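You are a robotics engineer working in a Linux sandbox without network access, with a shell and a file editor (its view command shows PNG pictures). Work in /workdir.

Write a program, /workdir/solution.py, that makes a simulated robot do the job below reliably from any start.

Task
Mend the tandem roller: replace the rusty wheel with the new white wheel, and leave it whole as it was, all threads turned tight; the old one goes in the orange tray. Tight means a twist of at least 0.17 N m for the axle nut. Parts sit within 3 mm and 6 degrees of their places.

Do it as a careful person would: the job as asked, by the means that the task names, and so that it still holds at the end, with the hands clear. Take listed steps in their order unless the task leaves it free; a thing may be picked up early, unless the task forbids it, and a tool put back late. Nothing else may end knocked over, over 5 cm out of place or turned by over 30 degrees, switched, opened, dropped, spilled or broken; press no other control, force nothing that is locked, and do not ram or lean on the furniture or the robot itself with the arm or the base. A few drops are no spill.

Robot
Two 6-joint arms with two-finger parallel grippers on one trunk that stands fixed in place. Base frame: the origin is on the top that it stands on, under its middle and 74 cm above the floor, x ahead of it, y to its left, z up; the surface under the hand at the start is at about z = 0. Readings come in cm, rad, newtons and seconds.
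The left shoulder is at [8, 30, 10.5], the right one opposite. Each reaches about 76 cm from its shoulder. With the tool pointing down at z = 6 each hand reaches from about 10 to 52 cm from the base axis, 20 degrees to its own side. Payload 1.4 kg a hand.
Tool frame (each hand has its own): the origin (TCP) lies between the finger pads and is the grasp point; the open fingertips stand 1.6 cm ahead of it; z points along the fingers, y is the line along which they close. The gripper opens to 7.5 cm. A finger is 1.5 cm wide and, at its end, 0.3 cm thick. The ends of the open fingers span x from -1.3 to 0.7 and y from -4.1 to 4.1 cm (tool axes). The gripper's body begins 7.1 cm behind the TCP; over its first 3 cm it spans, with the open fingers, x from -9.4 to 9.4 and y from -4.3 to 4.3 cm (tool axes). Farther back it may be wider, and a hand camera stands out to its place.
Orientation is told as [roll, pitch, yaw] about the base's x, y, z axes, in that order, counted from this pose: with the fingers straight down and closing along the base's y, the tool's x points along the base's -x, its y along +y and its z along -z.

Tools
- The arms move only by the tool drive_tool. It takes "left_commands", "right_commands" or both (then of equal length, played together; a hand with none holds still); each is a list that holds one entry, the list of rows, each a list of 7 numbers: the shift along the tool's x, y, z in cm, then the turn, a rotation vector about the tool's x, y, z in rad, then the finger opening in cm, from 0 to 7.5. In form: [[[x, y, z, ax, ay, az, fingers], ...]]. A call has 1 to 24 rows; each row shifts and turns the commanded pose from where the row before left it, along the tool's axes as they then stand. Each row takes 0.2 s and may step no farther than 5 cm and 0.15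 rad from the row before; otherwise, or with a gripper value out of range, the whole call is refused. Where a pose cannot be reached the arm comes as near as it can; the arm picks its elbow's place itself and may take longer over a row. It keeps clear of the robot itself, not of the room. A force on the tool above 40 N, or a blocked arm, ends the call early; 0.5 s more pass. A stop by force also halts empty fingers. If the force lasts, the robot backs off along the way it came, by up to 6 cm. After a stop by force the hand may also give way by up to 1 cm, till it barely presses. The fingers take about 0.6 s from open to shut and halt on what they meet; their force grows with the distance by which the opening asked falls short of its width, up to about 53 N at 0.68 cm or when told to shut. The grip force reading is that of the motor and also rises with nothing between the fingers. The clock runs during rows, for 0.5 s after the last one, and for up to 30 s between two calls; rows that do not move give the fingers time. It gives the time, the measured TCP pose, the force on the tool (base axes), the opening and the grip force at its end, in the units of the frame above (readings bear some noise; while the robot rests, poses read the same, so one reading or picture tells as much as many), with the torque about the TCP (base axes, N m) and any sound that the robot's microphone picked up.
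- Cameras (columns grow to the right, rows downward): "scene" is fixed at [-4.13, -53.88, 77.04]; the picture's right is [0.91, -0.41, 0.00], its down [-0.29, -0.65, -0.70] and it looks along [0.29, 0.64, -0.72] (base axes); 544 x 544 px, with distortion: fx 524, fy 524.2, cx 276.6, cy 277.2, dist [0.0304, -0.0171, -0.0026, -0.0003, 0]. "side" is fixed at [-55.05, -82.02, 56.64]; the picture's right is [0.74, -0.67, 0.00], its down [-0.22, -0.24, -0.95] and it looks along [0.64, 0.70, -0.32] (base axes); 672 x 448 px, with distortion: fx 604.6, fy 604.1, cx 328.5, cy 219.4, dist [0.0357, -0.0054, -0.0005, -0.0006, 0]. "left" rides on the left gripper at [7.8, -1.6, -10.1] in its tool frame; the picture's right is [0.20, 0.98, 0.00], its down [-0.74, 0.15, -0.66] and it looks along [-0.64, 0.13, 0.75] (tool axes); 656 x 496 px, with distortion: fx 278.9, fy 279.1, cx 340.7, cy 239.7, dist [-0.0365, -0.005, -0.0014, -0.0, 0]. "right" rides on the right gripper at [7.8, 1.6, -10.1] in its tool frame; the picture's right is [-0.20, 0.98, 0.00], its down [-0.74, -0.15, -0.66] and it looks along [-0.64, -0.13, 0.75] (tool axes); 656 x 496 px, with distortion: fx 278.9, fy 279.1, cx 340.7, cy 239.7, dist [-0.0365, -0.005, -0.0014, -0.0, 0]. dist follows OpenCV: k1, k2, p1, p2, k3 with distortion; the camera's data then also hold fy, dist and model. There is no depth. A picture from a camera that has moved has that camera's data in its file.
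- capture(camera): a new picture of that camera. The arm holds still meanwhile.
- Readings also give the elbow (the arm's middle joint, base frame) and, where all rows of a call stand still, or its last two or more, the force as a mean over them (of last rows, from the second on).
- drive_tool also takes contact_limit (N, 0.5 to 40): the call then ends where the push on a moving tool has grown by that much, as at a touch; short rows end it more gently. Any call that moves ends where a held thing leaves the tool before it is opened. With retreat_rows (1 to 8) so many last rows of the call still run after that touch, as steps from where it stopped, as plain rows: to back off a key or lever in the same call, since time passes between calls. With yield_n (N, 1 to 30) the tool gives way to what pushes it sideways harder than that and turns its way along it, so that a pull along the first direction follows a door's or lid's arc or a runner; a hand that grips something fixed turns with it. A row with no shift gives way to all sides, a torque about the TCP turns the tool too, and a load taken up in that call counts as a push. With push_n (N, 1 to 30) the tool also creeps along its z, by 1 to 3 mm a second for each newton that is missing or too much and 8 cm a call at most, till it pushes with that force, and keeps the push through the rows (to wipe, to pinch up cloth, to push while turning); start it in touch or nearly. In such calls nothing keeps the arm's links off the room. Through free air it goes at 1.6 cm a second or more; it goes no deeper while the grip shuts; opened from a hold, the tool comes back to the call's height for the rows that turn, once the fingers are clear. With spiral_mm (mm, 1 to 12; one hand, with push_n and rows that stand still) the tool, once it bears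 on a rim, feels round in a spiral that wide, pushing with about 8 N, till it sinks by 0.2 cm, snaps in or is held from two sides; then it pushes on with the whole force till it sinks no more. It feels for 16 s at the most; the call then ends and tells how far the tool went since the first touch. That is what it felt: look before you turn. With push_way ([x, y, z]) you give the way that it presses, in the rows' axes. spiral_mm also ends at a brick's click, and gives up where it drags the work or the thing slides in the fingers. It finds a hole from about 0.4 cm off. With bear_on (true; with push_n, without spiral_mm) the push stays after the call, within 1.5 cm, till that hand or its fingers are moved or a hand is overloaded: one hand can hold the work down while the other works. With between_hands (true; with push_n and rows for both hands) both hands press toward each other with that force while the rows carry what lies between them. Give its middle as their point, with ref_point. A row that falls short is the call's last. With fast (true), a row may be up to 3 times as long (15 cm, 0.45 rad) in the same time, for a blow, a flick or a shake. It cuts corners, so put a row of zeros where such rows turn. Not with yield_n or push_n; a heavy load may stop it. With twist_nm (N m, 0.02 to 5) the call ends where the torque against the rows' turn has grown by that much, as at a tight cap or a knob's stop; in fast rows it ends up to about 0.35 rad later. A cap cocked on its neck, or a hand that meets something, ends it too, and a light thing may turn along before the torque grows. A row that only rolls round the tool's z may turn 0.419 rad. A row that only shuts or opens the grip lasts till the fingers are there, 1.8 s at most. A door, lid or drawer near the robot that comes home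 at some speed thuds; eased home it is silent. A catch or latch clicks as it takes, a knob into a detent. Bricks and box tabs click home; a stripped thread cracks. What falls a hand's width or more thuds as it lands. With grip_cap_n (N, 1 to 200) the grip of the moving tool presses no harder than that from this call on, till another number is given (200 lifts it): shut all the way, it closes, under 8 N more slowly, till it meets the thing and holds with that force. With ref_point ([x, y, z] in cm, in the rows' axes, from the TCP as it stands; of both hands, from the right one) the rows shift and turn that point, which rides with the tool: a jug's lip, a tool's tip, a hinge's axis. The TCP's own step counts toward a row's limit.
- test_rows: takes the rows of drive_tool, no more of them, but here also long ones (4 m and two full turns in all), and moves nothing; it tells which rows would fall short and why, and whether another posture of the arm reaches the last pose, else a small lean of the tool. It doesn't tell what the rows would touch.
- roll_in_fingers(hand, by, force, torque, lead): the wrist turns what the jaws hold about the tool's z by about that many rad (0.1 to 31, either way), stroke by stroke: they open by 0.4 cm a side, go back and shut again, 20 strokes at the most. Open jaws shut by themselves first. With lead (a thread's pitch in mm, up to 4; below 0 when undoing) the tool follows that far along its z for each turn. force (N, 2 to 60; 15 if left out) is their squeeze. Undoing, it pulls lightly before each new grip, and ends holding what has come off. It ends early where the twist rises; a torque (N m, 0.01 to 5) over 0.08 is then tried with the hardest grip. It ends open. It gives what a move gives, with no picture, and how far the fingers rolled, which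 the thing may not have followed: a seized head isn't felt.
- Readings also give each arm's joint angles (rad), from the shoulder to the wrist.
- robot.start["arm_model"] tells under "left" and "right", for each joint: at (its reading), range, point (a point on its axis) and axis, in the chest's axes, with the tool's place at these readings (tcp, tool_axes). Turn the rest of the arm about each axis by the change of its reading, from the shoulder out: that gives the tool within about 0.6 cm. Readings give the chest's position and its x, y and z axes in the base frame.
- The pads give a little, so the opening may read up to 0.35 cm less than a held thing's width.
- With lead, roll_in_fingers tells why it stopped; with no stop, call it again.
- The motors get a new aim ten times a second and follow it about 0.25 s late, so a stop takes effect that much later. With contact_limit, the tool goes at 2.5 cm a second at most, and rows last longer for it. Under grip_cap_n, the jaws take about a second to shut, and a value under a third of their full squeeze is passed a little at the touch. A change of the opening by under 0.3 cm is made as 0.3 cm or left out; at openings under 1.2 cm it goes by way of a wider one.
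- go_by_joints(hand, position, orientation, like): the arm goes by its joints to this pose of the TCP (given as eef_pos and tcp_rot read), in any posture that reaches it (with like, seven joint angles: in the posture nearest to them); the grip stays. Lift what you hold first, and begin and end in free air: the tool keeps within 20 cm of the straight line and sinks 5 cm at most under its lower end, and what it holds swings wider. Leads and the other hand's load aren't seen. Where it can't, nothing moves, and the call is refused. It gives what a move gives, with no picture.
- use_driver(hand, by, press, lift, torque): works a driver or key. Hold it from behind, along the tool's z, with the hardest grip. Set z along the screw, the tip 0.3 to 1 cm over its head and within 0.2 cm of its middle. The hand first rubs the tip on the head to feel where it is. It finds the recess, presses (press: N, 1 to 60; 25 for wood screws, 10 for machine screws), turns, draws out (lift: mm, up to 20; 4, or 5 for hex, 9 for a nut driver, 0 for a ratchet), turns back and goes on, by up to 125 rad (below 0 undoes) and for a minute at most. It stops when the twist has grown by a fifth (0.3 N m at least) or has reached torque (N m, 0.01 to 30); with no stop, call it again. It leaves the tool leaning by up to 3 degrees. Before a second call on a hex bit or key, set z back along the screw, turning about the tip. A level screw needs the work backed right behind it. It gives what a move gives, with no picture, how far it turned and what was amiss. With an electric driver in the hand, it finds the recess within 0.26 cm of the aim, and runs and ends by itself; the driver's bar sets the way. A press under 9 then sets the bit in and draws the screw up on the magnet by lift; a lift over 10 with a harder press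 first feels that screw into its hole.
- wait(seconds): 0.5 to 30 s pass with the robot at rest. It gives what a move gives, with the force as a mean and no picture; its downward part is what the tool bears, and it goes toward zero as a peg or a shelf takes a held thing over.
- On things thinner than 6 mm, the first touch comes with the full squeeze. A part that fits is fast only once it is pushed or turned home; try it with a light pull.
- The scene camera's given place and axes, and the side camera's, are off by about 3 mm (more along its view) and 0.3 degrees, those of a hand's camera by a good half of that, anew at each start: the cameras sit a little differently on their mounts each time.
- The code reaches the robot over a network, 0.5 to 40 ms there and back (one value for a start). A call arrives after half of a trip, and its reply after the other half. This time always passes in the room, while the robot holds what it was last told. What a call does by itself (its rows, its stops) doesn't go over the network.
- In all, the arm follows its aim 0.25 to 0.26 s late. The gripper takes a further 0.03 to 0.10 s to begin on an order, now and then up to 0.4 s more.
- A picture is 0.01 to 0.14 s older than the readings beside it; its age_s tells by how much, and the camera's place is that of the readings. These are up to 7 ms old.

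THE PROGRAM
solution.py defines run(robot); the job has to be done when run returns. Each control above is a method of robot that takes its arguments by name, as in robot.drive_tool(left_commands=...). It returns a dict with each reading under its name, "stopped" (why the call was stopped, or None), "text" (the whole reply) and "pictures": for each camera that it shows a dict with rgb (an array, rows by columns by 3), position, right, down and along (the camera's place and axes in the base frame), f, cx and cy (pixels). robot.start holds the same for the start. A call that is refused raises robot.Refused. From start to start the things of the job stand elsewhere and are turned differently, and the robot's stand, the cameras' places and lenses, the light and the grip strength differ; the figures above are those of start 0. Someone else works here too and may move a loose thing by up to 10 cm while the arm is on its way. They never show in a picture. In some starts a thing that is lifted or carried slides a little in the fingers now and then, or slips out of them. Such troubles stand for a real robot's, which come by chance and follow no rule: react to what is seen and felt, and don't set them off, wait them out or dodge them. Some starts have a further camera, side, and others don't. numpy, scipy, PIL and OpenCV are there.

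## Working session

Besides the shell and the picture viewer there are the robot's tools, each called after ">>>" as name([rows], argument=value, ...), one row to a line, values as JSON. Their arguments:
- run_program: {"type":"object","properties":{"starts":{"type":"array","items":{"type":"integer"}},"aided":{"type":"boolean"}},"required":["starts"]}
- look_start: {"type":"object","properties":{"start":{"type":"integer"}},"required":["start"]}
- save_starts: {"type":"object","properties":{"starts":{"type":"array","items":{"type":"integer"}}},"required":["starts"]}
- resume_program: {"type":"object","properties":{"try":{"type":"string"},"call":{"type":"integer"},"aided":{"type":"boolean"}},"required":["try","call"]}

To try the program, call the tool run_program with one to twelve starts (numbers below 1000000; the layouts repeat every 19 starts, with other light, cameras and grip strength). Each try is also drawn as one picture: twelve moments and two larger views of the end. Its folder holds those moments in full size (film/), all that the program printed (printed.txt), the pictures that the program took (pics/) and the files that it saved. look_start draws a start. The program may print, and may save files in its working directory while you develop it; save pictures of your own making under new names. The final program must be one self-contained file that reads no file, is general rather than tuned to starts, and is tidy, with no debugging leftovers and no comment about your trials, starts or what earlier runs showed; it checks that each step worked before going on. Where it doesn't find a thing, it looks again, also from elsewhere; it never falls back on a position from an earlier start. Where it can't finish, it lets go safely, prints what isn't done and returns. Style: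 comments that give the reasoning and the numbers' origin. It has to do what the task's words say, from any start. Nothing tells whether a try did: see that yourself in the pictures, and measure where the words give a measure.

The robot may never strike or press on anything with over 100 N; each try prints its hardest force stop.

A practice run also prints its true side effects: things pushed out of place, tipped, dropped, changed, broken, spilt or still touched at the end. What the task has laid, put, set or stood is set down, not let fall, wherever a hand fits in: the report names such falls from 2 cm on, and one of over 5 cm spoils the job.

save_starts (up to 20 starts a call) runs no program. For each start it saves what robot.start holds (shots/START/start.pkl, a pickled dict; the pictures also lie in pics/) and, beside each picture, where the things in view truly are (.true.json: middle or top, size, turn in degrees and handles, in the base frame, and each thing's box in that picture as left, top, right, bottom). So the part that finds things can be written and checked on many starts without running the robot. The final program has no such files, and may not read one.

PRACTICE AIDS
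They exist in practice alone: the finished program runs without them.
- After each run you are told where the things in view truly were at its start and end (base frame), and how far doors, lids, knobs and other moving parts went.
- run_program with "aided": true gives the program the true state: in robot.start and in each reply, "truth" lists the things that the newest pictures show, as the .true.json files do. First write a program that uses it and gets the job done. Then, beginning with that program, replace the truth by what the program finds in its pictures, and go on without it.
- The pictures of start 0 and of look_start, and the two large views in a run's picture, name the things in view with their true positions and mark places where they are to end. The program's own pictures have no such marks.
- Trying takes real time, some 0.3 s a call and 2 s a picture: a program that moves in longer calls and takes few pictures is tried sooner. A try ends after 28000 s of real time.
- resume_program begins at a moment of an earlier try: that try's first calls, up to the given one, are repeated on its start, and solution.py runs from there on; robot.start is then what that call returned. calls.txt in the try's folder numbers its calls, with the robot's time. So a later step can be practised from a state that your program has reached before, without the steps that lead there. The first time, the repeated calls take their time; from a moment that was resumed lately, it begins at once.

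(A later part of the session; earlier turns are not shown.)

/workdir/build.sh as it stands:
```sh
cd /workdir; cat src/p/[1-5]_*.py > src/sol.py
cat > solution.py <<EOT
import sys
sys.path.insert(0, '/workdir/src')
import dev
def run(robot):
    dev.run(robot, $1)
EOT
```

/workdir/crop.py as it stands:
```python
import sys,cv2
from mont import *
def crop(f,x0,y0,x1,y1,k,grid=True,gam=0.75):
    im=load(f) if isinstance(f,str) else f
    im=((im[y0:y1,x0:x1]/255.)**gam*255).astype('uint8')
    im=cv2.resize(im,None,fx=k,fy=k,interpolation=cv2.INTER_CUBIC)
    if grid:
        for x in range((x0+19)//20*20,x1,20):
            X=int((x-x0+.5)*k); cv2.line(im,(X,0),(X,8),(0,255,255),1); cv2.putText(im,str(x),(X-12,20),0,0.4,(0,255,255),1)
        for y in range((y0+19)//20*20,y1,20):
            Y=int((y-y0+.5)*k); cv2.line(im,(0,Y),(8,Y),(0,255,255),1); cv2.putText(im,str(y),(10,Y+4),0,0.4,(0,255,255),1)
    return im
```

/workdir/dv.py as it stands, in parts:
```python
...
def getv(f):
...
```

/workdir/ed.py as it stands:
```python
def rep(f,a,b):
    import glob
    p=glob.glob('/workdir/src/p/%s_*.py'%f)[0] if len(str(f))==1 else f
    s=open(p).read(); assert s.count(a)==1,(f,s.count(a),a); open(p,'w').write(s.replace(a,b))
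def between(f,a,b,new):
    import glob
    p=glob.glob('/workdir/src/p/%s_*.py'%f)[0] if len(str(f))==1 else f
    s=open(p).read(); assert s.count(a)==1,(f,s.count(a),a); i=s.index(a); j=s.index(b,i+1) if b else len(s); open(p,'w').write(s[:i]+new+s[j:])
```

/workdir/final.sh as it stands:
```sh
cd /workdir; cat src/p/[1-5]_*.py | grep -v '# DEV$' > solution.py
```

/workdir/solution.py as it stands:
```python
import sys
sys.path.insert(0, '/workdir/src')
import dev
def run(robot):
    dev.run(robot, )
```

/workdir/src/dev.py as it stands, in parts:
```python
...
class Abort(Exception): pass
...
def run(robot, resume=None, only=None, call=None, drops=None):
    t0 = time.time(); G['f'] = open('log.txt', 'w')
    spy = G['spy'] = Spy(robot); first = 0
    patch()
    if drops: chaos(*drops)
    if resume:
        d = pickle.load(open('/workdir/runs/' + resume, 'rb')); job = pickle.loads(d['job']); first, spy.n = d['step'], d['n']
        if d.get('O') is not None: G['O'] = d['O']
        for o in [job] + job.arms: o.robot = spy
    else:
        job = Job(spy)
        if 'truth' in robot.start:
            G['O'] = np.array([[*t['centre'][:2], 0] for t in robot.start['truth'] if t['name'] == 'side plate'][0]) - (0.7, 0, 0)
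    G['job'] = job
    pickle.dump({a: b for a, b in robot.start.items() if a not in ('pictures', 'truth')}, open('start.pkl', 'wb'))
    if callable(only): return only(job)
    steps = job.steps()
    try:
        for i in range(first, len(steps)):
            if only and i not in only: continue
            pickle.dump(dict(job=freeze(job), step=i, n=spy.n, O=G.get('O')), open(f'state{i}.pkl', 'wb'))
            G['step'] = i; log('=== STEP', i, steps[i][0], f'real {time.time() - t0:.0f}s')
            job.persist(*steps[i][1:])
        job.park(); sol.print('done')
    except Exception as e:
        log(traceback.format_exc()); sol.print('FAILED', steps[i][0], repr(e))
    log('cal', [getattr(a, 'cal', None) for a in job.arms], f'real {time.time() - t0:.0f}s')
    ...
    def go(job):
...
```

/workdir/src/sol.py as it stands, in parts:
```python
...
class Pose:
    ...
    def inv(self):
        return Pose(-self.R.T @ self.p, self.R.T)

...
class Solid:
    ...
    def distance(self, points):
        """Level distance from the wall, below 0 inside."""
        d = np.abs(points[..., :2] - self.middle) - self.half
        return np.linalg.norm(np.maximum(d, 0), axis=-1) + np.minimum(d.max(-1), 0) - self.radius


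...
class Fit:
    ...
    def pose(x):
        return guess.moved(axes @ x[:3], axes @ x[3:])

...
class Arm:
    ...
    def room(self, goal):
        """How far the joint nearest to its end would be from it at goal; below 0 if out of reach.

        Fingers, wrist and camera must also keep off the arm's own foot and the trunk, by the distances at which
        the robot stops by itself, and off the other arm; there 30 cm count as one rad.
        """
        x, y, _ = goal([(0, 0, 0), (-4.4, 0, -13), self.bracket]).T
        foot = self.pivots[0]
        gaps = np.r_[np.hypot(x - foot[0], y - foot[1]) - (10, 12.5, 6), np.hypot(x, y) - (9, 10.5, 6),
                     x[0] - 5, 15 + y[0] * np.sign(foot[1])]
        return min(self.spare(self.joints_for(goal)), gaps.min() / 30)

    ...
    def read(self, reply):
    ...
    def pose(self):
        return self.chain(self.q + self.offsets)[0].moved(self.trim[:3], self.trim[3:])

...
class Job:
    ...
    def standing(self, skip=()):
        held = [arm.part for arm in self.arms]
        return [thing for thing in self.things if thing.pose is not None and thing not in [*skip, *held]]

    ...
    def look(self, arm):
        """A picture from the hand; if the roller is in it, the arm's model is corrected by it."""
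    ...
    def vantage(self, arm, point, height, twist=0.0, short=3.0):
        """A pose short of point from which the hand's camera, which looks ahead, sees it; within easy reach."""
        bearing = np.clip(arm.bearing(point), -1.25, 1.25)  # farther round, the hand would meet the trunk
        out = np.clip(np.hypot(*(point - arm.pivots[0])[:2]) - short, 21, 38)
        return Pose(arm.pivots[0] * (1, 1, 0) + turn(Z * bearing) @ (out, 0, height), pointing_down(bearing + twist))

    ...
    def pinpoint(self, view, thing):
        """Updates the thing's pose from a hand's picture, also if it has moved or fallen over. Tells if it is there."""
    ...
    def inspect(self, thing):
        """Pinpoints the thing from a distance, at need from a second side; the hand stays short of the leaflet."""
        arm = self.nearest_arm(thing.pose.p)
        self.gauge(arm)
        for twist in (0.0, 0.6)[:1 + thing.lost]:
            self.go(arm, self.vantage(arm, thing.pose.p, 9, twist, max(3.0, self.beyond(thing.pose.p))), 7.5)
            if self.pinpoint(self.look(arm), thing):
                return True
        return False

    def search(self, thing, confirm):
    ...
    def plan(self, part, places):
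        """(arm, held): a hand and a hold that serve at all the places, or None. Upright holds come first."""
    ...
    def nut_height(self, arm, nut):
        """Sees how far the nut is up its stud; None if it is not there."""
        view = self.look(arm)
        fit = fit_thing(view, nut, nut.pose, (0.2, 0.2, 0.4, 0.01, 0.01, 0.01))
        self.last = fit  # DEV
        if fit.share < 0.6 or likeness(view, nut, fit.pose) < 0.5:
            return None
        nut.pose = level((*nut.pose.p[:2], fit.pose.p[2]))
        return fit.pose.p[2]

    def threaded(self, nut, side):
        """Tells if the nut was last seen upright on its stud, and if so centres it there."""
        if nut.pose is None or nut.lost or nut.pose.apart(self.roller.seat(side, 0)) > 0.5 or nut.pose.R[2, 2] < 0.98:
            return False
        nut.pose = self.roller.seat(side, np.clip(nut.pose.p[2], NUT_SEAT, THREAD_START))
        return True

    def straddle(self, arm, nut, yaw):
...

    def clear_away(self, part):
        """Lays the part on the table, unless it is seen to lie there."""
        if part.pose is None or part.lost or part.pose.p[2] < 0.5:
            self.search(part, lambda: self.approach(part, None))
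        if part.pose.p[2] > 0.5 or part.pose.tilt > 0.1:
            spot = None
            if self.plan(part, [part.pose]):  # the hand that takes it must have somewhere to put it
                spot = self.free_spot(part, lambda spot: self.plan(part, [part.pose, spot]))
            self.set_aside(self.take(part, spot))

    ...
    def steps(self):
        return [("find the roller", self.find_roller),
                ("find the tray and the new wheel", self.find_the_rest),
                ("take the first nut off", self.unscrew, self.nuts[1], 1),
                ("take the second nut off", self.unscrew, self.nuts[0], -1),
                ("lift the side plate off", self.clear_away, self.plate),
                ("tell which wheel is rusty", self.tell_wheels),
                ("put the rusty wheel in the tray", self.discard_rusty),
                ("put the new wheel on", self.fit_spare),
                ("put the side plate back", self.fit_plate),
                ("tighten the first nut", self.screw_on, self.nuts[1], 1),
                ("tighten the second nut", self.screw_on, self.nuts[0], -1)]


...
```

```bash
cd /workdir; python - <<'EOF'
import sys; sys.path.insert(0,'/workdir')
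from ed import *
rep(5,'''    def clear_away(self, part):
''','''    def make_room(self):
        """A hand that starts inward of its shoulder would be in the other's way, so it gets a home straight ahead."""
        for arm in self.arms:
            if abs(arm.home.p[1]) < abs(arm.pivots[0][1]) - 3:
                arm.home = self.vantage(arm, arm.pivots[0] + X, 12)
                self.go(arm, arm.home)

    def clear_away(self, part):
''')
rep(5,'''                ("take the first nut off",''','''                ("make room for both hands", self.make_room),
                ("take the first nut off",''')
rep(4,"x[0] - 5, 15 + y[0] * np.sign(foot[1])]","x[0] - 5, 15 + y[:2] * np.sign(foot[1])]")
EOF
grep -n "def torture" -A48 src/dev.py; grep -n "meet the other" -r runs/044_start348/log.txt | head -5; grep -n "PRINT\|DROP" runs/044_start346/log.txt | tail -30
```

```text
151:def torture(which, n=7):
152-    """drop a part again and again near the roller and have it cleared away"""
153-    def go(job):
154-        nonlocal which
155-        steps = job.steps(); G['limit'] = 1000
156-        rng = np.random.default_rng(int(abs(G['spy'].start['left_eef_pos'][0] * 100 + G['spy'].start['right_eef_pos'][2] * 1e4)))
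157-        if which == 'mix': which = str(rng.choice(['wheel', 'plate']))
158-        side = int(rng.choice([-1, 1])); todo = {'nut': [0, 1, 2 + (side < 0)], 'plate': range(5), 'wheel': range(6)}[which]
159-        for i in todo:
160-            G['step'] = i; log('=== STEP', i, steps[i][0]); job.persist(*steps[i][1:])
161-        part = {'nut': job.nuts[side > 0], 'plate': job.plate, 'wheel': job.spare}[which]
162-        if which == 'wheel':
163-            side = job.rusty_side; job.persist(job.discard_rusty)
164-        if which == 'plate': side = 0
165-        def drop():
166-            seat = job.roller.seat(side, {'nut': THREAD_START, 'plate': PLATE_SEAT, 'wheel': WHEEL_SEAT}[which])
167-            arm = job.take(part, seat)
168-            if job.best_hold(arm, part, arm.held, seat)[0] <= 0: return job.set_aside(arm)
169-            tool = job.best_hold(arm, part, arm.held, seat)[1]
170-            a, r = rng.uniform(-1.2, 1.2), rng.uniform(0.5, 5.5)
171-            top = job.safe_height(arm, tool)
172-            goal = tool.moved(job.roller.pose.R @ np.array([-np.cos(a), np.sin(a), 0]) * r + Z * (top - tool.p[2] - 0.5 * max(0, r - 2.5)))
173-            job.go(arm, goal); o = arm.opening
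174-            log('DROP', part.name, rel((arm.pose * arm.held).p))
175-            arm.robot.drive_tool(**{arm.side + '_commands': [[[0.] * 6 + [min(7.5, part.width + 0.8)]]]}); arm.told = part.width + 0.8
176-            arm.robot.wait(seconds=1); arm.jaws(o); G['spy'].capture(camera='scene')
177-            log('LANDED', true_near(part.name, rel((arm.pose * arm.held).p) * (1, 1, 0)))
178-            job.recover(arm)
179-        res = ''
180-        for k in range(n):
181-            t = G['spy'].t
182-            try:
183-                job.persist(drop); job.persist(job.clear_away, part)
184-                G['spy'].capture(camera='scene')
185-                log('PRINT CLEARED', k, round(G['spy'].t - t), 's', rel(part.pose.p), true_near(part.name, rel(part.pose.p))); res += '+'
186-            except (Trouble, Abort) as e:
187-                log('PRINT NOT CLEARED', k, e); res += '-'; break
188-            if G['spy'].t > 1100: break
189-        job.park(); sol.print('done', which, res)
190-    return go
191-def dragtest(job):
192-    steps = job.steps(); G['limit'] = 1000
193-    def trial(part):
194-        job.search(part, lambda: job.inspect(part)); G['spy'].capture(camera='scene')
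195-        p = rel(part.pose.p); a = true_near(part.name, p); job.drag_clear(part); job.search(part, lambda: job.inspect(part))
196-        log('PRINT DRAG', part.name, a, '=>', true_near(part.name, rel(part.pose.p)))
197-    for i in range(5):
198-        G['step'] = i; log('=== STEP', i, steps[i][0]); job.persist(*steps[i][1:])
199-        if i == 1: job.persist(trial, job.spare)
283:[274 578s] !! ['right hand out of reach, approached as far as the arm can: row 3 (row 3: the arm would meet the other arm; sho']
287:[278 582s] !! ['right hand out of reach, approached as far as the arm can: row 1 (row 1: the arm would meet the other arm; sho']
290:[280 583s] !! ['right hand out of reach, approached as far as the arm can: row 1 (row 1: the arm would meet the other arm; sho']
294:[284 586s] !! ['right hand out of reach, approached as far as the arm can: row 1 (row 1: the arm would meet the other arm; sho']
297:[286 588s] !! ['right hand out of reach, approached as far as the arm can: row 1 (row 1: the arm would meet the other arm; sho']
121:[105 242s] PRINT Trouble: the left hand stopped in row 6 (left hand): the held thing left the tool; the commanded pose is now the measured one.
135:[112 258s] PRINT drag [-7.39  0.52  0.1 ] [0. 0. 1.]
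147:[121 280s] PRINT drag [-7.72  0.47  0.08] [0. 0. 1.]
163:[132 314s] PRINT drag [-7.98  0.46  0.03] [0. 0. 1.]
189:[151 352s] DROP side plate [-4.42  0.25  4.71]
203:[162 369s] PRINT drag [-7.99  0.23  0.05] [0. 0. 1.]
218:[174 391s] PRINT CLEARED 0 49 s [-9.02  0.32  0.  ] true [-9.   0.3  0. ] tilt 0 yaw -90.0
229:[182 401s] DROP side plate [-2.82  4.69  5.54]
243:[193 415s] PRINT drag [-8.33  4.93  0.1 ] [0. 0. 1.]
244:[193 415s] PRINT Trouble: no hand gets at the side plate as it lies.
255:[199 423s] PRINT drag [-8.31  4.92  0.08] [0. 0. 1.]
256:[199 423s] PRINT Trouble: no hand gets at the side plate as it lies.
268:[205 432s] PRINT drag [-8.32  4.93  0.1 ] [0. 0. 1.]
269:[205 432s] PRINT Trouble: no hand gets at the side plate as it lies.
280:[211 447s] PRINT drag [-8.3   4.94  0.09] [0. 0. 1.]
281:[211 447s] PRINT Trouble: no hand gets at the side plate as it lies.
293:[217 455s] PRINT drag [-8.32  4.94  0.1 ] [0. 0. 1.]
294:[217 455s] PRINT Trouble: no hand gets at the side plate as it lies.
305:[223 470s] PRINT drag [-8.34  4.94  0.15] [0. 0. 1.]
306:[223 470s] PRINT Trouble: no hand gets at the side plate as it lies.
309:[225 474s] PRINT NOT CLEARED 1 no hand gets at the side plate as it lies
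311:[226 477s] PRINT done plate +-
```

```bash
cd /workdir; export OMP_NUM_THREADS=1 OPENBLAS_NUM_THREADS=1; python - <<'EOF'
import sys; sys.path.insert(0,'/workdir')
from ed import *
rep(4,"x[0] - 5, 15 + y[:2] * np.sign(foot[1])]","x[0] - 5, (15, 19.5) + y[:2] * np.sign(foot[1])]")
rep(5,'''            if self.pinpoint(self.look(arm), thing):
                return True
        return False
''','''            view = self.look(arm)
            if self.pinpoint(view, thing):
                self.trace_knocks(view, thing)
                return True
        return False

    def trace_knocks(self, view, thing):
        """A loose part has been knocked away if the thing now lies flat in its place, so it is looked for anew."""
        for other in self.standing([thing]):
            if (other in (self.spare, *self.nuts) and max(thing.pose.p[2], other.pose.p[2], 5 * thing.pose.tilt) < 0.5
                    and thing.solids[0].distance(thing.pose.inv(other.pose.p)) < other.extent):
                other.lost = True
                if not self.pinpoint(view, other):
                    other.pose = None
''')
EOF
sed -i "s/todo = {'nut': \[0, 1, 2 + (side < 0)\], 'plate': range(5), 'wheel': range(6)}/todo = {'nut': [0, 1, 2, 3 + (side < 0)], 'plate': range(6), 'wheel': range(7)}/" src/dev.py
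sh build.sh ""; cat > tmp/k1.py <<'EOF'
import sys,re,glob,time; sys.path.insert(0,'/workdir')
from dv import *
for f in sorted(glob.glob('runs/044_start346/v0*_left.pkl')):
    n=int(f.split('/v')[1][:4])
    if not 183<n<202: continue
    v=getv(f); job=v.job
    ok=job.pinpoint(v,job.plate)
    b=[n.pose and v.O.inv(n.pose.p) for n in job.nuts]
    job.trace_knocks(v,job.plate)
    print(f,ok,v.O.inv(job.plate.pose.p),b,[n.pose and v.O.inv(n.pose.p) for n in job.nuts],[np.array(t['centre'])-v.r['O'] for t in v.r['truth'] if t['name']=='axle nut' and 'centre' in t])
    if ok: print(job.plan(job.plate,[job.plate.pose]))
EOF
python tmp/k1.py
```

```text
runs/044_start346/v0191_left.pkl True [-8.99  4.97  0.07] [array([-8.61, -2.52,  0.02]), array([-8.63,  3.49,  0.04])] [array([-12.08,  -2.58,   0.36]), None] [array([-14.1,   3.7,   0.7]), array([-12.1,  -2.4,   0.7])]
(<sol.Arm object at 0x7f1092d7cc20>, <sol.Pose object at 0x7f1092a3ce90>)
runs/044_start346/v0193_left.pkl True [-9.02  4.98  0.1 ] [array([-8.61, -2.52,  0.02]), array([-8.63,  3.49,  0.04])] [array([-12.08,  -2.6 ,  -0.06]), array([-14.18,   3.59,  -0.  ])] [array([-14.1,   3.7,   0.7]), array([-12.1,  -2.4,   0.7])]
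(<sol.Arm object at 0x7f1092d12fd0>, <sol.Pose object at 0x7f1092a03e30>)
runs/044_start346/v0197_left.pkl True [-9.02  4.97  0.11] [array([-8.61, -2.52,  0.02]), array([-8.63,  3.49,  0.04])] [array([-12.07,  -2.59,  -0.04]), array([-14.16,   3.6 ,  -0.01])] [array([-14.1,   3.7,   0.7]), array([-12.1,  -2.4,   0.7])]
(<sol.Arm object at 0x7f1092d12710>, <sol.Pose object at 0x7f1092a3d8b0>)
runs/044_start346/v0199_left.pkl True [-9.01  4.97  0.08] [array([-8.61, -2.52,  0.02]), array([-8.63,  3.49,  0.04])] [array([-12.06,  -2.62,  -0.1 ]), array([-14.16,   3.55,  -0.06])] [array([-14.1,   3.7,   0.7]), array([-12.1,  -2.4,   0.7])]
(<sol.Arm object at 0x7f1092d13750>, <sol.Pose object at 0x7f1092a3c5f0>)
```

```bash
cd /workdir; sh final.sh; grep -n "DEV\|os\.\|open(" solution.py; awk 'length>120{print FILENAME": "FNR}' solution.py; python -m pyflakes solution.py 2>&1 | head; python -c "import ast;ast.parse(open('solution.py').read())"; wc -l solution.py; cp solution.py tmp/solution_045.py; cp -r src/p tmp/p_045
```

```text
python3.13: No module named pyflakes
1698 solution.py
```

>>> run_program(starts=[400,401,402,403,404,405,406,407,408,409,410,411])

```text
start 400: the program ran to its end; ended at 703 s after 392 calls; force stops 0; side effects: none; picture: runs/045_start400/film.png
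truly, at the start (base frame, cm): white wheel middle [37.8, 9.6, 2.4], turned -90.0 degrees; white wheel middle [26.7, 9.3, 0.8], turned -147.0 degrees; side plate middle [38.5, 6.0, 4.1], turned -90.0 degrees; axle nut middle [37.8, 9.6, 4.2], turned -90.0 degrees; axle nut middle [37.8, 2.4, 4.2], turned -90.0 degrees; rusty wheel middle [37.8, 2.4, 2.4], turned -90.0 degrees; orange tray top [37.8, -17.5, 0.4], turned -90.0 degrees; plate gasket middle [40.8, -38.5, 2.0], turned 0.0 degrees; orange tray middle [37.8, -17.5, 1.5], turned -90.0 degrees; parts board middle [38.8, -41.5, 0.9], turned -90.0 degrees; plate nut middle [27.0, -35.7, 1.5], turned -90.0 degrees; backplate middle [40.8, -45.7, 2.1], turned 0.0 degrees; plate nut middle [27.0, -41.3, 1.5], turned -90.0 degrees; thumb turn middle [27.0, -47.1, 1.9], turned -90.0 degrees; leaflet middle [61.5, -1.4, 13.3], turned -91.0 degrees; door offcut middle [42.8, -64.0, 3.2], turned -90.0 degrees
truly, at the end (base frame, cm): white wheel middle [37.8, 9.6, 2.4], turned -90.0 degrees; white wheel middle [37.8, 2.4, 2.4], turned 89.0 degrees; side plate middle [38.5, 6.0, 4.1], turned -90.0 degrees; axle nut middle [37.8, 9.6, 4.2], turned -111.0 degrees; axle nut middle [37.8, 2.4, 4.2], turned 8.0 degrees; rusty wheel middle [37.8, -17.5, 1.2], turned -15.0 degrees; orange tray top [37.8, -17.5, 0.4], turned -90.0 degrees; plate gasket middle [40.8, -38.5, 2.0], turned 0.0 degrees; orange tray middle [37.8, -17.5, 1.5], turned -90.0 degrees; parts board middle [38.8, -41.5, 0.9], turned -90.0 degrees; plate nut middle [27.0, -35.7, 1.5], turned -90.0 degrees; backplate middle [40.8, -45.7, 2.1], turned 0.0 degrees; plate nut middle [27.0, -41.3, 1.5], turned -90.0 degrees; thumb turn middle [27.0,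 -47.1, 1.9], turned -90.0 degrees; leaflet middle [61.5, -1.4, 13.3], turned -91.0 degrees; door offcut middle [42.8, -64.0, 3.2], turned -90.0 degrees
The roller is mended.

start 401: the program ran to its end; ended at 659 s after 319 calls; force stops 0; side effects: none; picture: runs/045_start401/film.png
truly, at the start (base frame, cm): white wheel middle [27.8, 4.6, 2.4], turned -90.0 degrees; white wheel middle [12.4, 9.2, 0.8], turned 175.0 degrees; side plate middle [28.5, 1.0, 4.1], turned -90.0 degrees; axle nut middle [27.8, 4.6, 4.2], turned -90.0 degrees; axle nut middle [27.8, -2.6, 4.2], turned -90.0 degrees; rusty wheel middle [27.8, -2.6, 2.4], turned -90.0 degrees; orange tray top [27.8, -22.5, 0.4], turned -90.0 degrees; orange tray middle [27.8, -22.5, 1.5], turned -90.0 degrees; leaflet middle [50.8, 13.8, 13.3], turned -90.0 degrees; plate gasket middle [30.8, -43.5, 2.0], turned 0.0 degrees; parts board middle [28.8, -46.5, 0.9], turned -90.0 degrees; backplate middle [30.8, -50.7, 2.1], turned 0.0 degrees; plate nut middle [17.0, -40.7, 1.5], turned -90.0 degrees; plate nut middle [17.0, -46.3, 1.5], turned -90.0 degrees; thumb turn middle [17.0, -52.1, 1.9], turned -90.0 degrees; door offcut middle [32.8, -69.0, 3.2], turned -90.0 degrees
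truly, at the end (base frame, cm): white wheel middle [27.8, 4.6, 2.4], turned -90.0 degrees; white wheel middle [27.8, -2.6, 2.4], turned 130.0 degrees; side plate middle [28.6, 1.1, 4.1], turned -90.0 degrees; axle nut middle [27.8, 4.6, 4.2], turned -142.0 degrees; axle nut middle [27.8, -2.6, 4.2], turned -57.0 degrees; rusty wheel middle [27.7, -22.7, 1.2], turned -135.0 degrees; orange tray top [27.8, -22.5, 0.4], turned -90.0 degrees; orange tray middle [27.8, -22.5, 1.5], turned -90.0 degrees; leaflet middle [50.8, 13.8, 13.3], turned -90.0 degrees; plate gasket middle [30.8, -43.5, 2.0], turned 0.0 degrees; parts board middle [28.8, -46.5, 0.9], turned -90.0 degrees; backplate middle [30.8, -50.7, 2.1], turned 0.0 degrees; plate nut middle [17.0, -40.7, 1.5], turned -90.0 degrees; plate nut middle [17.0, -46.3, 1.5], turned -90.0 degrees; thumb turn middle [17.0, -52.1, 1.9], turned -90.0 degrees; door offcut middle [32.8, -69.0, 3.2], turned -90.0 degrees
The roller is mended.

start 402: the program ran to its end; ended at 754 s after 365 calls; force stops 0; side effects: none; picture: runs/045_start402/film.png
truly, at the start (base frame, cm): white wheel middle [32.8, 4.6, 2.4], turned -90.0 degrees; white wheel middle [13.1, 2.0, 0.8], turned 92.0 degrees; side plate middle [33.5, 1.0, 4.1], turned -90.0 degrees; axle nut middle [32.8, 4.6, 4.2], turned -90.0 degrees; axle nut middle [32.8, -2.6, 4.2], turned -90.0 degrees; rusty wheel middle [32.8, -2.6, 2.4], turned -90.0 degrees; orange tray top [32.8, -22.5, 0.4], turned -90.0 degrees; orange tray middle [32.8, -22.5, 1.5], turned -90.0 degrees; plate gasket middle [35.8, -43.5, 2.0], turned 0.0 degrees; parts board middle [33.8, -46.5, 0.9], turned -90.0 degrees; plate nut middle [22.0, -40.7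, 1.5], turned -90.0 degrees; backplate middle [35.8, -50.7, 2.1], turned 0.0 degrees; leaflet middle [54.3, 7.4, 13.3], turned -85.0 degrees; door offcut middle [37.8, -69.0, 3.2], turned -90.0 degrees; leaflet middle [58.9, -69.0, 13.3], turned -90.0 degrees
truly, at the end (base frame, cm): white wheel middle [32.8, 4.6, 2.4], turned -90.0 degrees; white wheel middle [32.8, -2.6, 2.4], turned -43.0 degrees; side plate middle [33.5, 1.0, 4.1], turned -90.0 degrees; axle nut middle [32.8, 4.6, 4.2], turned -46.0 degrees; axle nut middle [32.8, -2.6, 4.2], turned 46.0 degrees; rusty wheel middle [32.5, -22.5, 1.2], turned -14.0 degrees; orange tray top [32.8, -22.5, 0.4], turned -90.0 degrees; orange tray middle [32.8, -22.5, 1.5], turned -90.0 degrees; plate gasket middle [35.8, -43.5, 2.0], turned 0.0 degrees; parts board middle [33.8, -46.5, 0.9], turned -90.0 degrees; backplate middle [35.8, -50.7, 2.1], turned 0.0 degrees; plate nut middle [22.0, -40.7, 1.5], turned -90.0 degrees; leaflet middle [54.3, 7.4, 13.3], turned -85.0 degrees; door offcut middle [37.8, -69.0, 3.2], turned -90.0 degrees; leaflet middle [58.9, -69.0, 13.3], turned -90.0 degrees
Trouble: the left hand stopped in row 14 (left hand): the held thing left the tool; the commanded pose is now the measured one.
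The roller is mended.

start 403: the program ran to its end; ended at 639 s after 330 calls; force stops 0; side effects: none; picture: runs/045_start403/film.png
truly, at the start (base frame, cm): white wheel middle [32.8, 14.6, 2.4], turned -90.0 degrees; white wheel middle [42.8, 15.4, 0.8], turned -155.0 degrees; side plate middle [33.5, 11.0, 4.1], turned -90.0 degrees; axle nut middle [32.8, 14.6, 4.2], turned -90.0 degrees; axle nut middle [32.8, 7.4, 4.2], turned -90.0 degrees; rusty wheel middle [32.8, 7.4, 2.4], turned -90.0 degrees; orange tray top [32.8, -12.5, 0.4], turned -90.0 degrees; plate gasket middle [35.8, -33.5, 2.0], turned 0.0 degrees; parts board middle [33.8, -36.5, 0.9], turned -90.0 degrees; backplate middle [35.8, -40.7, 2.1], turned 0.0 degrees; plate nut middle [22.0, -30.7, 1.5], turned -90.0 degrees; leaflet middle [59.3, 19.6, 13.3], turned -91.0 degrees; orange tray middle [32.8, -12.5, 1.5], turned -90.0 degrees; plate nut middle [22.0, -36.3, 1.5], turned -90.0 degrees; thumb turn middle [22.0, -42.1, 1.9], turned -90.0 degrees; door offcut middle [37.8, -59.0, 3.2], turned -90.0 degrees
truly, at the end (base frame, cm): white wheel middle [32.8, 14.6, 2.4], turned -90.0 degrees; white wheel middle [32.8, 7.4, 2.4], turned 160.0 degrees; side plate middle [33.5, 11.0, 4.1], turned -90.0 degrees; axle nut middle [32.8, 14.6, 4.2], turned -10.0 degrees; axle nut middle [32.8, 7.4, 4.2], turned 9.0 degrees; rusty wheel middle [32.7, -12.6, 1.2], turned 0.0 degrees; orange tray top [32.8, -12.5, 0.4], turned -90.0 degrees; plate gasket middle [35.8, -33.5, 2.0], turned 0.0 degrees; parts board middle [33.8, -36.5, 0.9], turned -90.0 degrees; backplate middle [35.8, -40.7, 2.1], turned 0.0 degrees; plate nut middle [22.0, -30.7, 1.5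], turned -90.0 degrees; leaflet middle [59.3, 19.6, 13.3], turned -91.0 degrees; orange tray middle [32.8, -12.5, 1.5], turned -90.0 degrees; plate nut middle [22.0, -36.3, 1.5], turned -90.0 degrees; thumb turn middle [22.0, -42.1, 1.9], turned -90.0 degrees; door offcut middle [37.8, -59.0, 3.2], turned -90.0 degrees
The roller is mended.

start 404: the program ran to its end; ended at 679 s after 334 calls; force stops 0; side effects: none; picture: runs/045_start404/film.png
truly, at the start (base frame, cm): white wheel middle [27.8, 4.6, 2.4], turned -90.0 degrees; white wheel middle [35.9, 10.5, 0.8], turned 82.0 degrees; side plate middle [28.5, 1.0, 4.1], turned -90.0 degrees; axle nut middle [27.8, 4.6, 4.2], turned -90.0 degrees; axle nut middle [27.8, -2.6, 4.2], turned -90.0 degrees; rusty wheel middle [27.8, -2.6, 2.4], turned -90.0 degrees; orange tray top [27.8, -22.5, 0.4], turned -90.0 degrees; orange tray middle [27.8, -22.5, 1.5], turned -90.0 degrees; plate gasket middle [30.8, -43.5, 2.0], turned 0.0 degrees; parts board middle [28.8, -46.5, 0.9], turned -90.0 degrees; backplate middle [30.8, -50.7, 2.1], turned 0.0 degrees; plate nut middle [17.0, -40.7, 1.5], turned -90.0 degrees; leaflet middle [53.2, 2.9, 13.3], turned -89.0 degrees; plate nut middle [17.0, -46.3, 1.5], turned -90.0 degrees; thumb turn middle [17.0, -52.1, 1.9], turned -90.0 degrees; door offcut middle [32.8, -69.0, 3.2], turned -90.0 degrees
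truly, at the end (base frame, cm): white wheel middle [27.8, 4.6, 2.4], turned -90.0 degrees; white wheel middle [27.8, -2.6, 2.4], turned 10.0 degrees; side plate middle [28.4, 1.1, 4.1], turned -90.0 degrees; axle nut middle [27.8, 4.6, 4.2], turned -29.0 degrees; axle nut middle [27.8, -2.6, 4.2], turned -66.0 degrees; rusty wheel middle [27.8, -22.6, 1.2], turned -135.0 degrees; orange tray top [27.8, -22.5, 0.4], turned -90.0 degrees; orange tray middle [27.8, -22.5, 1.5], turned -90.0 degrees; plate gasket middle [30.8, -43.5, 2.0], turned 0.0 degrees; parts board middle [28.8, -46.5, 0.9], turned -90.0 degrees; backplate middle [30.8, -50.7, 2.1], turned 0.0 degrees; plate nut middle [17.0, -40.7, 1.5], turned -90.0 degrees; leaflet middle [53.2, 2.9, 13.3], turned -89.0 degrees; plate nut middle [17.0, -46.3, 1.5], turned -90.0 degrees; thumb turn middle [17.0, -52.1, 1.9], turned -90.0 degrees; door offcut middle [32.8, -69.0, 3.2], turned -90.0 degrees
The roller is mended.

start 405: the program ran to its end; ended at 686 s after 342 calls; force stops 0; side effects: none; picture: runs/045_start405/film.png
truly, at the start (base frame, cm): white wheel middle [32.8, 4.6, 2.4], turned -90.0 degrees; white wheel middle [21.1, 6.3, 0.8], turned -80.0 degrees; side plate middle [33.5, 1.0, 4.1], turned -90.0 degrees; axle nut middle [32.8, 4.6, 4.2], turned -90.0 degrees; axle nut middle [32.8, -2.6, 4.2], turned -90.0 degrees; rusty wheel middle [32.8, -2.6, 2.4], turned -90.0 degrees; orange tray top [32.8, -22.5, 0.4], turned -90.0 degrees; orange tray middle [32.8, -22.5, 1.5], turned -90.0 degrees; plate gasket middle [35.8, -43.5, 2.0], turned 0.0 degrees; leaflet middle [53.7, 11.6, 13.3], turned -76.0 degrees; parts board middle [33.8, -46.5, 0.9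], turned -90.0 degrees; plate nut middle [22.0, -40.7, 1.5], turned -90.0 degrees; backplate middle [35.8, -50.7, 2.1], turned 0.0 degrees; plate nut middle [22.0, -46.3, 1.5], turned -90.0 degrees; door offcut middle [37.8, -69.0, 3.2], turned -90.0 degrees; leaflet middle [58.9, -69.0, 13.3], turned -90.0 degrees
truly, at the end (base frame, cm): white wheel middle [32.8, 4.6, 2.4], turned -90.0 degrees; white wheel middle [32.8, -2.6, 2.4], turned -157.0 degrees; side plate middle [33.5, 1.0, 4.1], turned -90.0 degrees; axle nut middle [32.8, 4.6, 4.2], turned -37.0 degrees; axle nut middle [32.8, -2.6, 4.2], turned 47.0 degrees; rusty wheel middle [32.7, -22.6, 1.2], turned -166.0 degrees; orange tray top [32.8, -22.5, 0.4], turned -90.0 degrees; orange tray middle [32.8, -22.5, 1.5], turned -90.0 degrees; plate gasket middle [35.8, -43.5, 2.0], turned 0.0 degrees; parts board middle [33.8, -46.5, 0.9], turned -90.0 degrees; plate nut middle [22.0, -40.7, 1.5], turned -90.0 degrees; backplate middle [35.8, -50.7, 2.1], turned 0.0 degrees; plate nut middle [22.0, -46.3, 1.5], turned -90.0 degrees; leaflet middle [53.7, 11.6, 13.3], turned -76.0 degrees; door offcut middle [37.8, -69.0, 3.2], turned -90.0 degrees; leaflet middle [58.9, -69.0, 13.3], turned -90.0 degrees
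The roller is mended.

start 406: the program ran to its end; ended at 725 s after 397 calls; force stops 0; side effects: none; picture: runs/045_start406/film.png
truly, at the start (base frame, cm): white wheel middle [37.8, 4.6, 2.4], turned -90.0 degrees; white wheel middle [26.6, -4.2, 0.8], turned -7.0 degrees; side plate middle [38.5, 1.0, 4.1], turned -90.0 degrees; axle nut middle [37.8, 4.6, 4.2], turned -90.0 degrees; axle nut middle [37.8, -2.6, 4.2], turned -90.0 degrees; rusty wheel middle [37.8, -2.6, 2.4], turned -90.0 degrees; orange tray top [37.8, -22.5, 0.4], turned -90.0 degrees; orange tray middle [37.8, -22.5, 1.5], turned -90.0 degrees; plate gasket middle [40.8, -43.5, 2.0], turned 0.0 degrees; plate nut middle [27.0, -40.7, 1.5], turned -90.0 degrees; parts board middle [38.8, -46.5, 0.9], turned -90.0 degrees; backplate middle [40.8, -50.7, 2.1], turned 0.0 degrees; plate nut middle [27.0, -46.3, 1.5], turned -90.0 degrees; thumb turn middle [27.0, -52.1, 1.9], turned -90.0 degrees; leaflet middle [60.5, -7.4, 13.3], turned -94.0 degrees; door offcut middle [42.8, -69.0, 3.2], turned -90.0 degrees
truly, at the end (base frame, cm): white wheel middle [37.8, 4.6, 2.4], turned -90.0 degrees; white wheel middle [37.8, -2.6, 2.4], turned -112.0 degrees; side plate middle [38.5, 1.0, 4.1], turned -89.0 degrees; axle nut middle [37.8, 4.6, 4.2], turned 7.0 degrees; axle nut middle [37.8, -2.6, 4.2], turned -11.0 degrees; rusty wheel middle [37.8, -22.7, 1.2], turned 164.0 degrees; orange tray top [37.8, -22.5, 0.4], turned -90.0 degrees; orange tray middle [37.8, -22.5, 1.5], turned -90.0 degrees; plate gasket middle [40.8, -43.5, 2.0], turned 0.0 degrees; plate nut middle [27.0, -40.7, 1.5], turned -90.0 degrees; parts board middle [38.8, -46.5,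 0.9], turned -90.0 degrees; plate nut middle [27.0, -46.3, 1.5], turned -90.0 degrees; backplate middle [40.8, -50.7, 2.1], turned 0.0 degrees; thumb turn middle [27.0, -52.1, 1.9], turned -90.0 degrees; leaflet middle [60.5, -7.4, 13.3], turned -94.0 degrees; door offcut middle [42.8, -69.0, 3.2], turned -90.0 degrees
The roller is mended.

start 407: the program ran to its end; ended at 681 s after 351 calls; force stops 0; side effects: none; picture: runs/045_start407/film.png
truly, at the start (base frame, cm): white wheel middle [32.8, 4.6, 2.4], turned -90.0 degrees; white wheel middle [22.0, 16.6, 0.8], turned 46.0 degrees; side plate middle [33.5, 1.0, 4.1], turned -90.0 degrees; axle nut middle [32.8, 4.6, 4.2], turned -90.0 degrees; axle nut middle [32.8, -2.6, 4.2], turned -90.0 degrees; rusty wheel middle [32.8, -2.6, 2.4], turned -90.0 degrees; orange tray top [32.8, -22.5, 0.4], turned -90.0 degrees; orange tray middle [32.8, -22.5, 1.5], turned -90.0 degrees; plate gasket middle [35.8, -43.5, 2.0], turned 0.0 degrees; parts board middle [33.8, -46.5, 0.9], turned -90.0 degrees; plate nut middle [22.0, -40.7, 1.5], turned -90.0 degrees; backplate middle [35.8, -50.7, 2.1], turned 0.0 degrees; plate nut middle [22.0, -46.3, 1.5], turned -90.0 degrees; leaflet middle [57.4, 6.4, 13.3], turned -97.0 degrees; door offcut middle [37.8, -69.0, 3.2], turned -90.0 degrees; leaflet middle [58.9, -69.0, 13.3], turned -90.0 degrees
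truly, at the end (base frame, cm): white wheel middle [32.8, 4.6, 2.4], turned -90.0 degrees; white wheel middle [32.8, -2.6, 2.4], turned 121.0 degrees; side plate middle [33.5, 1.0, 4.1], turned -90.0 degrees; axle nut middle [32.8, 4.6, 4.2], turned -45.0 degrees; axle nut middle [32.8, -2.6, 4.2], turned 41.0 degrees; rusty wheel middle [32.9, -22.6, 1.2], turned -150.0 degrees; orange tray top [32.8, -22.5, 0.4], turned -90.0 degrees; orange tray middle [32.8, -22.5, 1.5], turned -90.0 degrees; plate gasket middle [35.8, -43.5, 2.0], turned 0.0 degrees; parts board middle [33.8, -46.5, 0.9], turned -90.0 degrees; backplate middle [35.8, -50.7, 2.1], turned 0.0 degrees; plate nut middle [22.0, -40.7, 1.5], turned -90.0 degrees; plate nut middle [22.0, -46.3, 1.5], turned -90.0 degrees; leaflet middle [57.4, 6.4, 13.3], turned -97.0 degrees; door offcut middle [37.8, -69.0, 3.2], turned -90.0 degrees; leaflet middle [58.9, -69.0, 13.3], turned -90.0 degrees
The roller is mended.

start 408: the program ran to its end; ended at 796 s after 385 calls; force stops 0; side effects: none; picture: runs/045_start408/film.png
truly, at the start (base frame, cm): white wheel middle [32.8, 4.6, 2.4], turned -90.0 degrees; white wheel middle [23.2, 21.3, 0.8], turned 55.0 degrees; side plate middle [33.5, 1.0, 4.1], turned -90.0 degrees; axle nut middle [32.8, 4.6, 4.2], turned -90.0 degrees; axle nut middle [32.8, -2.6, 4.2], turned -90.0 degrees; rusty wheel middle [32.8, -2.6, 2.4], turned -90.0 degrees; orange tray top [32.8, -22.5, 0.4], turned -90.0 degrees; orange tray middle [32.8, -22.5, 1.5], turned -90.0 degrees; plate gasket middle [35.8, -43.5, 2.0], turned 0.0 degrees; parts board middle [33.8, -46.5, 0.9], turned -90.0 degrees; plate nut middle [22.0, -40.7, 1.5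], turned -90.0 degrees; backplate middle [35.8, -50.7, 2.1], turned 0.0 degrees; leaflet middle [53.0, -7.9, 13.3], turned -91.0 degrees; plate nut middle [22.0, -46.3, 1.5], turned -90.0 degrees; thumb turn middle [22.0, -52.1, 1.9], turned -90.0 degrees; door offcut middle [37.8, -69.0, 3.2], turned -90.0 degrees
truly, at the end (base frame, cm): white wheel middle [32.8, 4.6, 2.4], turned -90.0 degrees; white wheel middle [32.8, -2.6, 2.4], turned 114.0 degrees; side plate middle [33.6, 0.9, 4.1], turned -90.0 degrees; axle nut middle [32.8, 4.6, 4.2], turned -44.0 degrees; axle nut middle [32.8, -2.6, 4.2], turned 68.0 degrees; rusty wheel middle [32.7, -22.8, 1.2], turned -121.0 degrees; orange tray top [32.8, -22.5, 0.4], turned -90.0 degrees; orange tray middle [32.8, -22.5, 1.5], turned -90.0 degrees; plate gasket middle [35.8, -43.5, 2.0], turned 0.0 degrees; parts board middle [33.8, -46.5, 0.9], turned -90.0 degrees; backplate middle [35.8, -50.7, 2.1], turned 0.0 degrees; plate nut middle [22.0, -40.7, 1.5], turned -90.0 degrees; plate nut middle [22.0, -46.3, 1.5], turned -90.0 degrees; leaflet middle [54.5, -8.0, 13.3], turned -87.0 degrees; thumb turn middle [22.0, -52.1, 1.9], turned -90.0 degrees; door offcut middle [37.8, -69.0, 3.2], turned -90.0 degrees
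The roller is mended.

start 409: the program ran to its end; ended at 659 s after 345 calls; force stops 0; side effects: none; picture: runs/045_start409/film.png
truly, at the start (base frame, cm): white wheel middle [37.8, 9.6, 2.4], turned -90.0 degrees; white wheel middle [25.5, 11.7, 0.8], turned 63.0 degrees; side plate middle [38.5, 6.0, 4.1], turned -90.0 degrees; axle nut middle [37.8, 9.6, 4.2], turned -90.0 degrees; axle nut middle [37.8, 2.4, 4.2], turned -90.0 degrees; rusty wheel middle [37.8, 2.4, 2.4], turned -90.0 degrees; orange tray top [37.8, -17.5, 0.4], turned -90.0 degrees; plate gasket middle [40.8, -38.5, 2.0], turned 0.0 degrees; orange tray middle [37.8, -17.5, 1.5], turned -90.0 degrees; parts board middle [38.8, -41.5, 0.9], turned -90.0 degrees; plate nut middle [27.0, -35.7, 1.5], turned -90.0 degrees; backplate middle [40.8, -45.7, 2.1], turned 0.0 degrees; leaflet middle [56.1, 17.3, 13.3], turned -91.0 degrees; plate nut middle [27.0, -41.3, 1.5], turned -90.0 degrees; thumb turn middle [27.0, -47.1, 1.9], turned -90.0 degrees; door offcut middle [42.8, -64.0, 3.2], turned -90.0 degrees
truly, at the end (base frame, cm): white wheel middle [37.8, 9.6, 2.4], turned -90.0 degrees; white wheel middle [37.8, 2.4, 2.4], turned 18.0 degrees; side plate middle [38.6, 5.9, 4.1], turned -90.0 degrees; axle nut middle [37.8, 9.6, 4.2], turned -40.0 degrees; axle nut middle [37.8, 2.4, 4.2], turned -143.0 degrees; rusty wheel middle [38.1, -17.5, 1.2], turned -15.0 degrees; orange tray top [37.8, -17.5, 0.4], turned -90.0 degrees; plate gasket middle [40.8, -38.5, 2.0], turned 0.0 degrees; parts board middle [38.8, -41.5, 0.9], turned -90.0 degrees; orange tray middle [37.8, -17.5, 1.5], turned -90.0 degrees; plate nut middle [27.0, -35.7, 1.5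], turned -90.0 degrees; backplate middle [40.8, -45.7, 2.1], turned 0.0 degrees; leaflet middle [56.1, 17.3, 13.3], turned -91.0 degrees; plate nut middle [27.0, -41.3, 1.5], turned -90.0 degrees; thumb turn middle [27.0, -47.1, 1.9], turned -90.0 degrees; door offcut middle [42.8, -64.0, 3.2], turned -90.0 degrees
The roller is mended.

start 410: the program ran to its end; ended at 687 s after 356 calls; force stops 0; side effects: none; picture: runs/045_start410/film.png
truly, at the start (base frame, cm): white wheel middle [32.8, 14.6, 2.4], turned -90.0 degrees; white wheel middle [21.5, 8.7, 0.8], turned -63.0 degrees; side plate middle [33.5, 11.0, 4.1], turned -90.0 degrees; axle nut middle [32.8, 14.6, 4.2], turned -90.0 degrees; axle nut middle [32.8, 7.4, 4.2], turned -90.0 degrees; rusty wheel middle [32.8, 7.4, 2.4], turned -90.0 degrees; orange tray top [32.8, -12.5, 0.4], turned -90.0 degrees; plate gasket middle [35.8, -33.5, 2.0], turned 0.0 degrees; parts board middle [33.8, -36.5, 0.9], turned -90.0 degrees; backplate middle [35.8, -40.7, 2.1], turned 0.0 degrees; plate nut middle [22.0, -30.7, 1.5], turned -90.0 degrees; orange tray middle [32.8, -12.5, 1.5], turned -90.0 degrees; plate nut middle [22.0, -36.3, 1.5], turned -90.0 degrees; leaflet middle [55.9, 14.2, 13.3], turned -84.0 degrees; door offcut middle [37.8, -59.0, 3.2], turned -90.0 degrees; leaflet middle [58.9, -59.0, 13.3], turned -90.0 degrees
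truly, at the end (base frame, cm): white wheel middle [32.8, 14.6, 2.4], turned -90.0 degrees; white wheel middle [32.8, 7.5, 2.4], turned -63.0 degrees; side plate middle [33.5, 11.1, 4.1], turned -90.0 degrees; axle nut middle [32.8, 14.6, 4.2], turned -16.0 degrees; axle nut middle [32.8, 7.4, 4.2], turned 9.0 degrees; rusty wheel middle [32.8, -12.6, 1.2], turned 0.0 degrees; orange tray top [32.8, -12.5, 0.4], turned -90.0 degrees; plate gasket middle [35.8, -33.5, 2.0], turned 0.0 degrees; parts board middle [33.8, -36.5, 0.9], turned -90.0 degrees; backplate middle [35.8, -40.7, 2.1], turned 0.0 degrees; plate nut middle [22.0, -30.7, 1.5], turned -90.0 degrees; orange tray middle [32.8, -12.5, 1.5], turned -90.0 degrees; leaflet middle [55.9, 14.2, 13.3], turned -84.0 degrees; plate nut middle [22.0, -36.3, 1.5], turned -90.0 degrees; door offcut middle [37.8, -59.0, 3.2], turned -90.0 degrees; leaflet middle [58.9, -59.0, 13.3], turned -90.0 degrees
The roller is mended.

start 411: the program ran to its end; ended at 625 s after 306 calls; force stops 0; side effects: none; picture: runs/045_start411/film.png
truly, at the start (base frame, cm): white wheel middle [32.8, 14.6, 2.4], turned -90.0 degrees; white wheel middle [17.8, 8.9, 0.8], turned 7.0 degrees; side plate middle [33.5, 11.0, 4.1], turned -90.0 degrees; axle nut middle [32.8, 14.6, 4.2], turned -90.0 degrees; axle nut middle [32.8, 7.4, 4.2], turned -90.0 degrees; rusty wheel middle [32.8, 7.4, 2.4], turned -90.0 degrees; orange tray top [32.8, -12.5, 0.4], turned -90.0 degrees; plate gasket middle [35.8, -33.5, 2.0], turned 0.0 degrees; leaflet middle [52.4, 20.5, 13.3], turned -75.0 degrees; parts board middle [33.8, -36.5, 0.9], turned -90.0 degrees; backplate middle [35.8, -40.7, 2.1], turned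 0.0 degrees; plate nut middle [22.0, -30.7, 1.5], turned -90.0 degrees; orange tray middle [32.8, -12.5, 1.5], turned -90.0 degrees; door offcut middle [37.8, -59.0, 3.2], turned -90.0 degrees; leaflet middle [58.9, -59.0, 13.3], turned -90.0 degrees
truly, at the end (base frame, cm): white wheel middle [32.8, 14.6, 2.4], turned -90.0 degrees; white wheel middle [32.8, 7.4, 2.4], turned 7.0 degrees; side plate middle [33.5, 11.0, 4.1], turned -90.0 degrees; axle nut middle [32.8, 14.6, 4.2], turned -39.0 degrees; axle nut middle [32.8, 7.4, 4.2], turned -10.0 degrees; rusty wheel middle [32.8, -12.5, 1.2], turned 0.0 degrees; orange tray top [32.8, -12.5, 0.4], turned -90.0 degrees; plate gasket middle [35.8, -33.5, 2.0], turned 0.0 degrees; parts board middle [33.8, -36.5, 0.9], turned -90.0 degrees; backplate middle [35.8, -40.7, 2.1], turned 0.0 degrees; plate nut middle [22.0, -30.7, 1.5], turned -90.0 degrees; orange tray middle [32.8, -12.5, 1.5], turned -90.0 degrees; leaflet middle [52.4, 20.5, 13.3], turned -75.0 degrees; door offcut middle [37.8, -59.0, 3.2], turned -90.0 degrees; leaflet middle [58.9, -59.0, 13.3], turned -90.0 degrees
The roller is mended.
```

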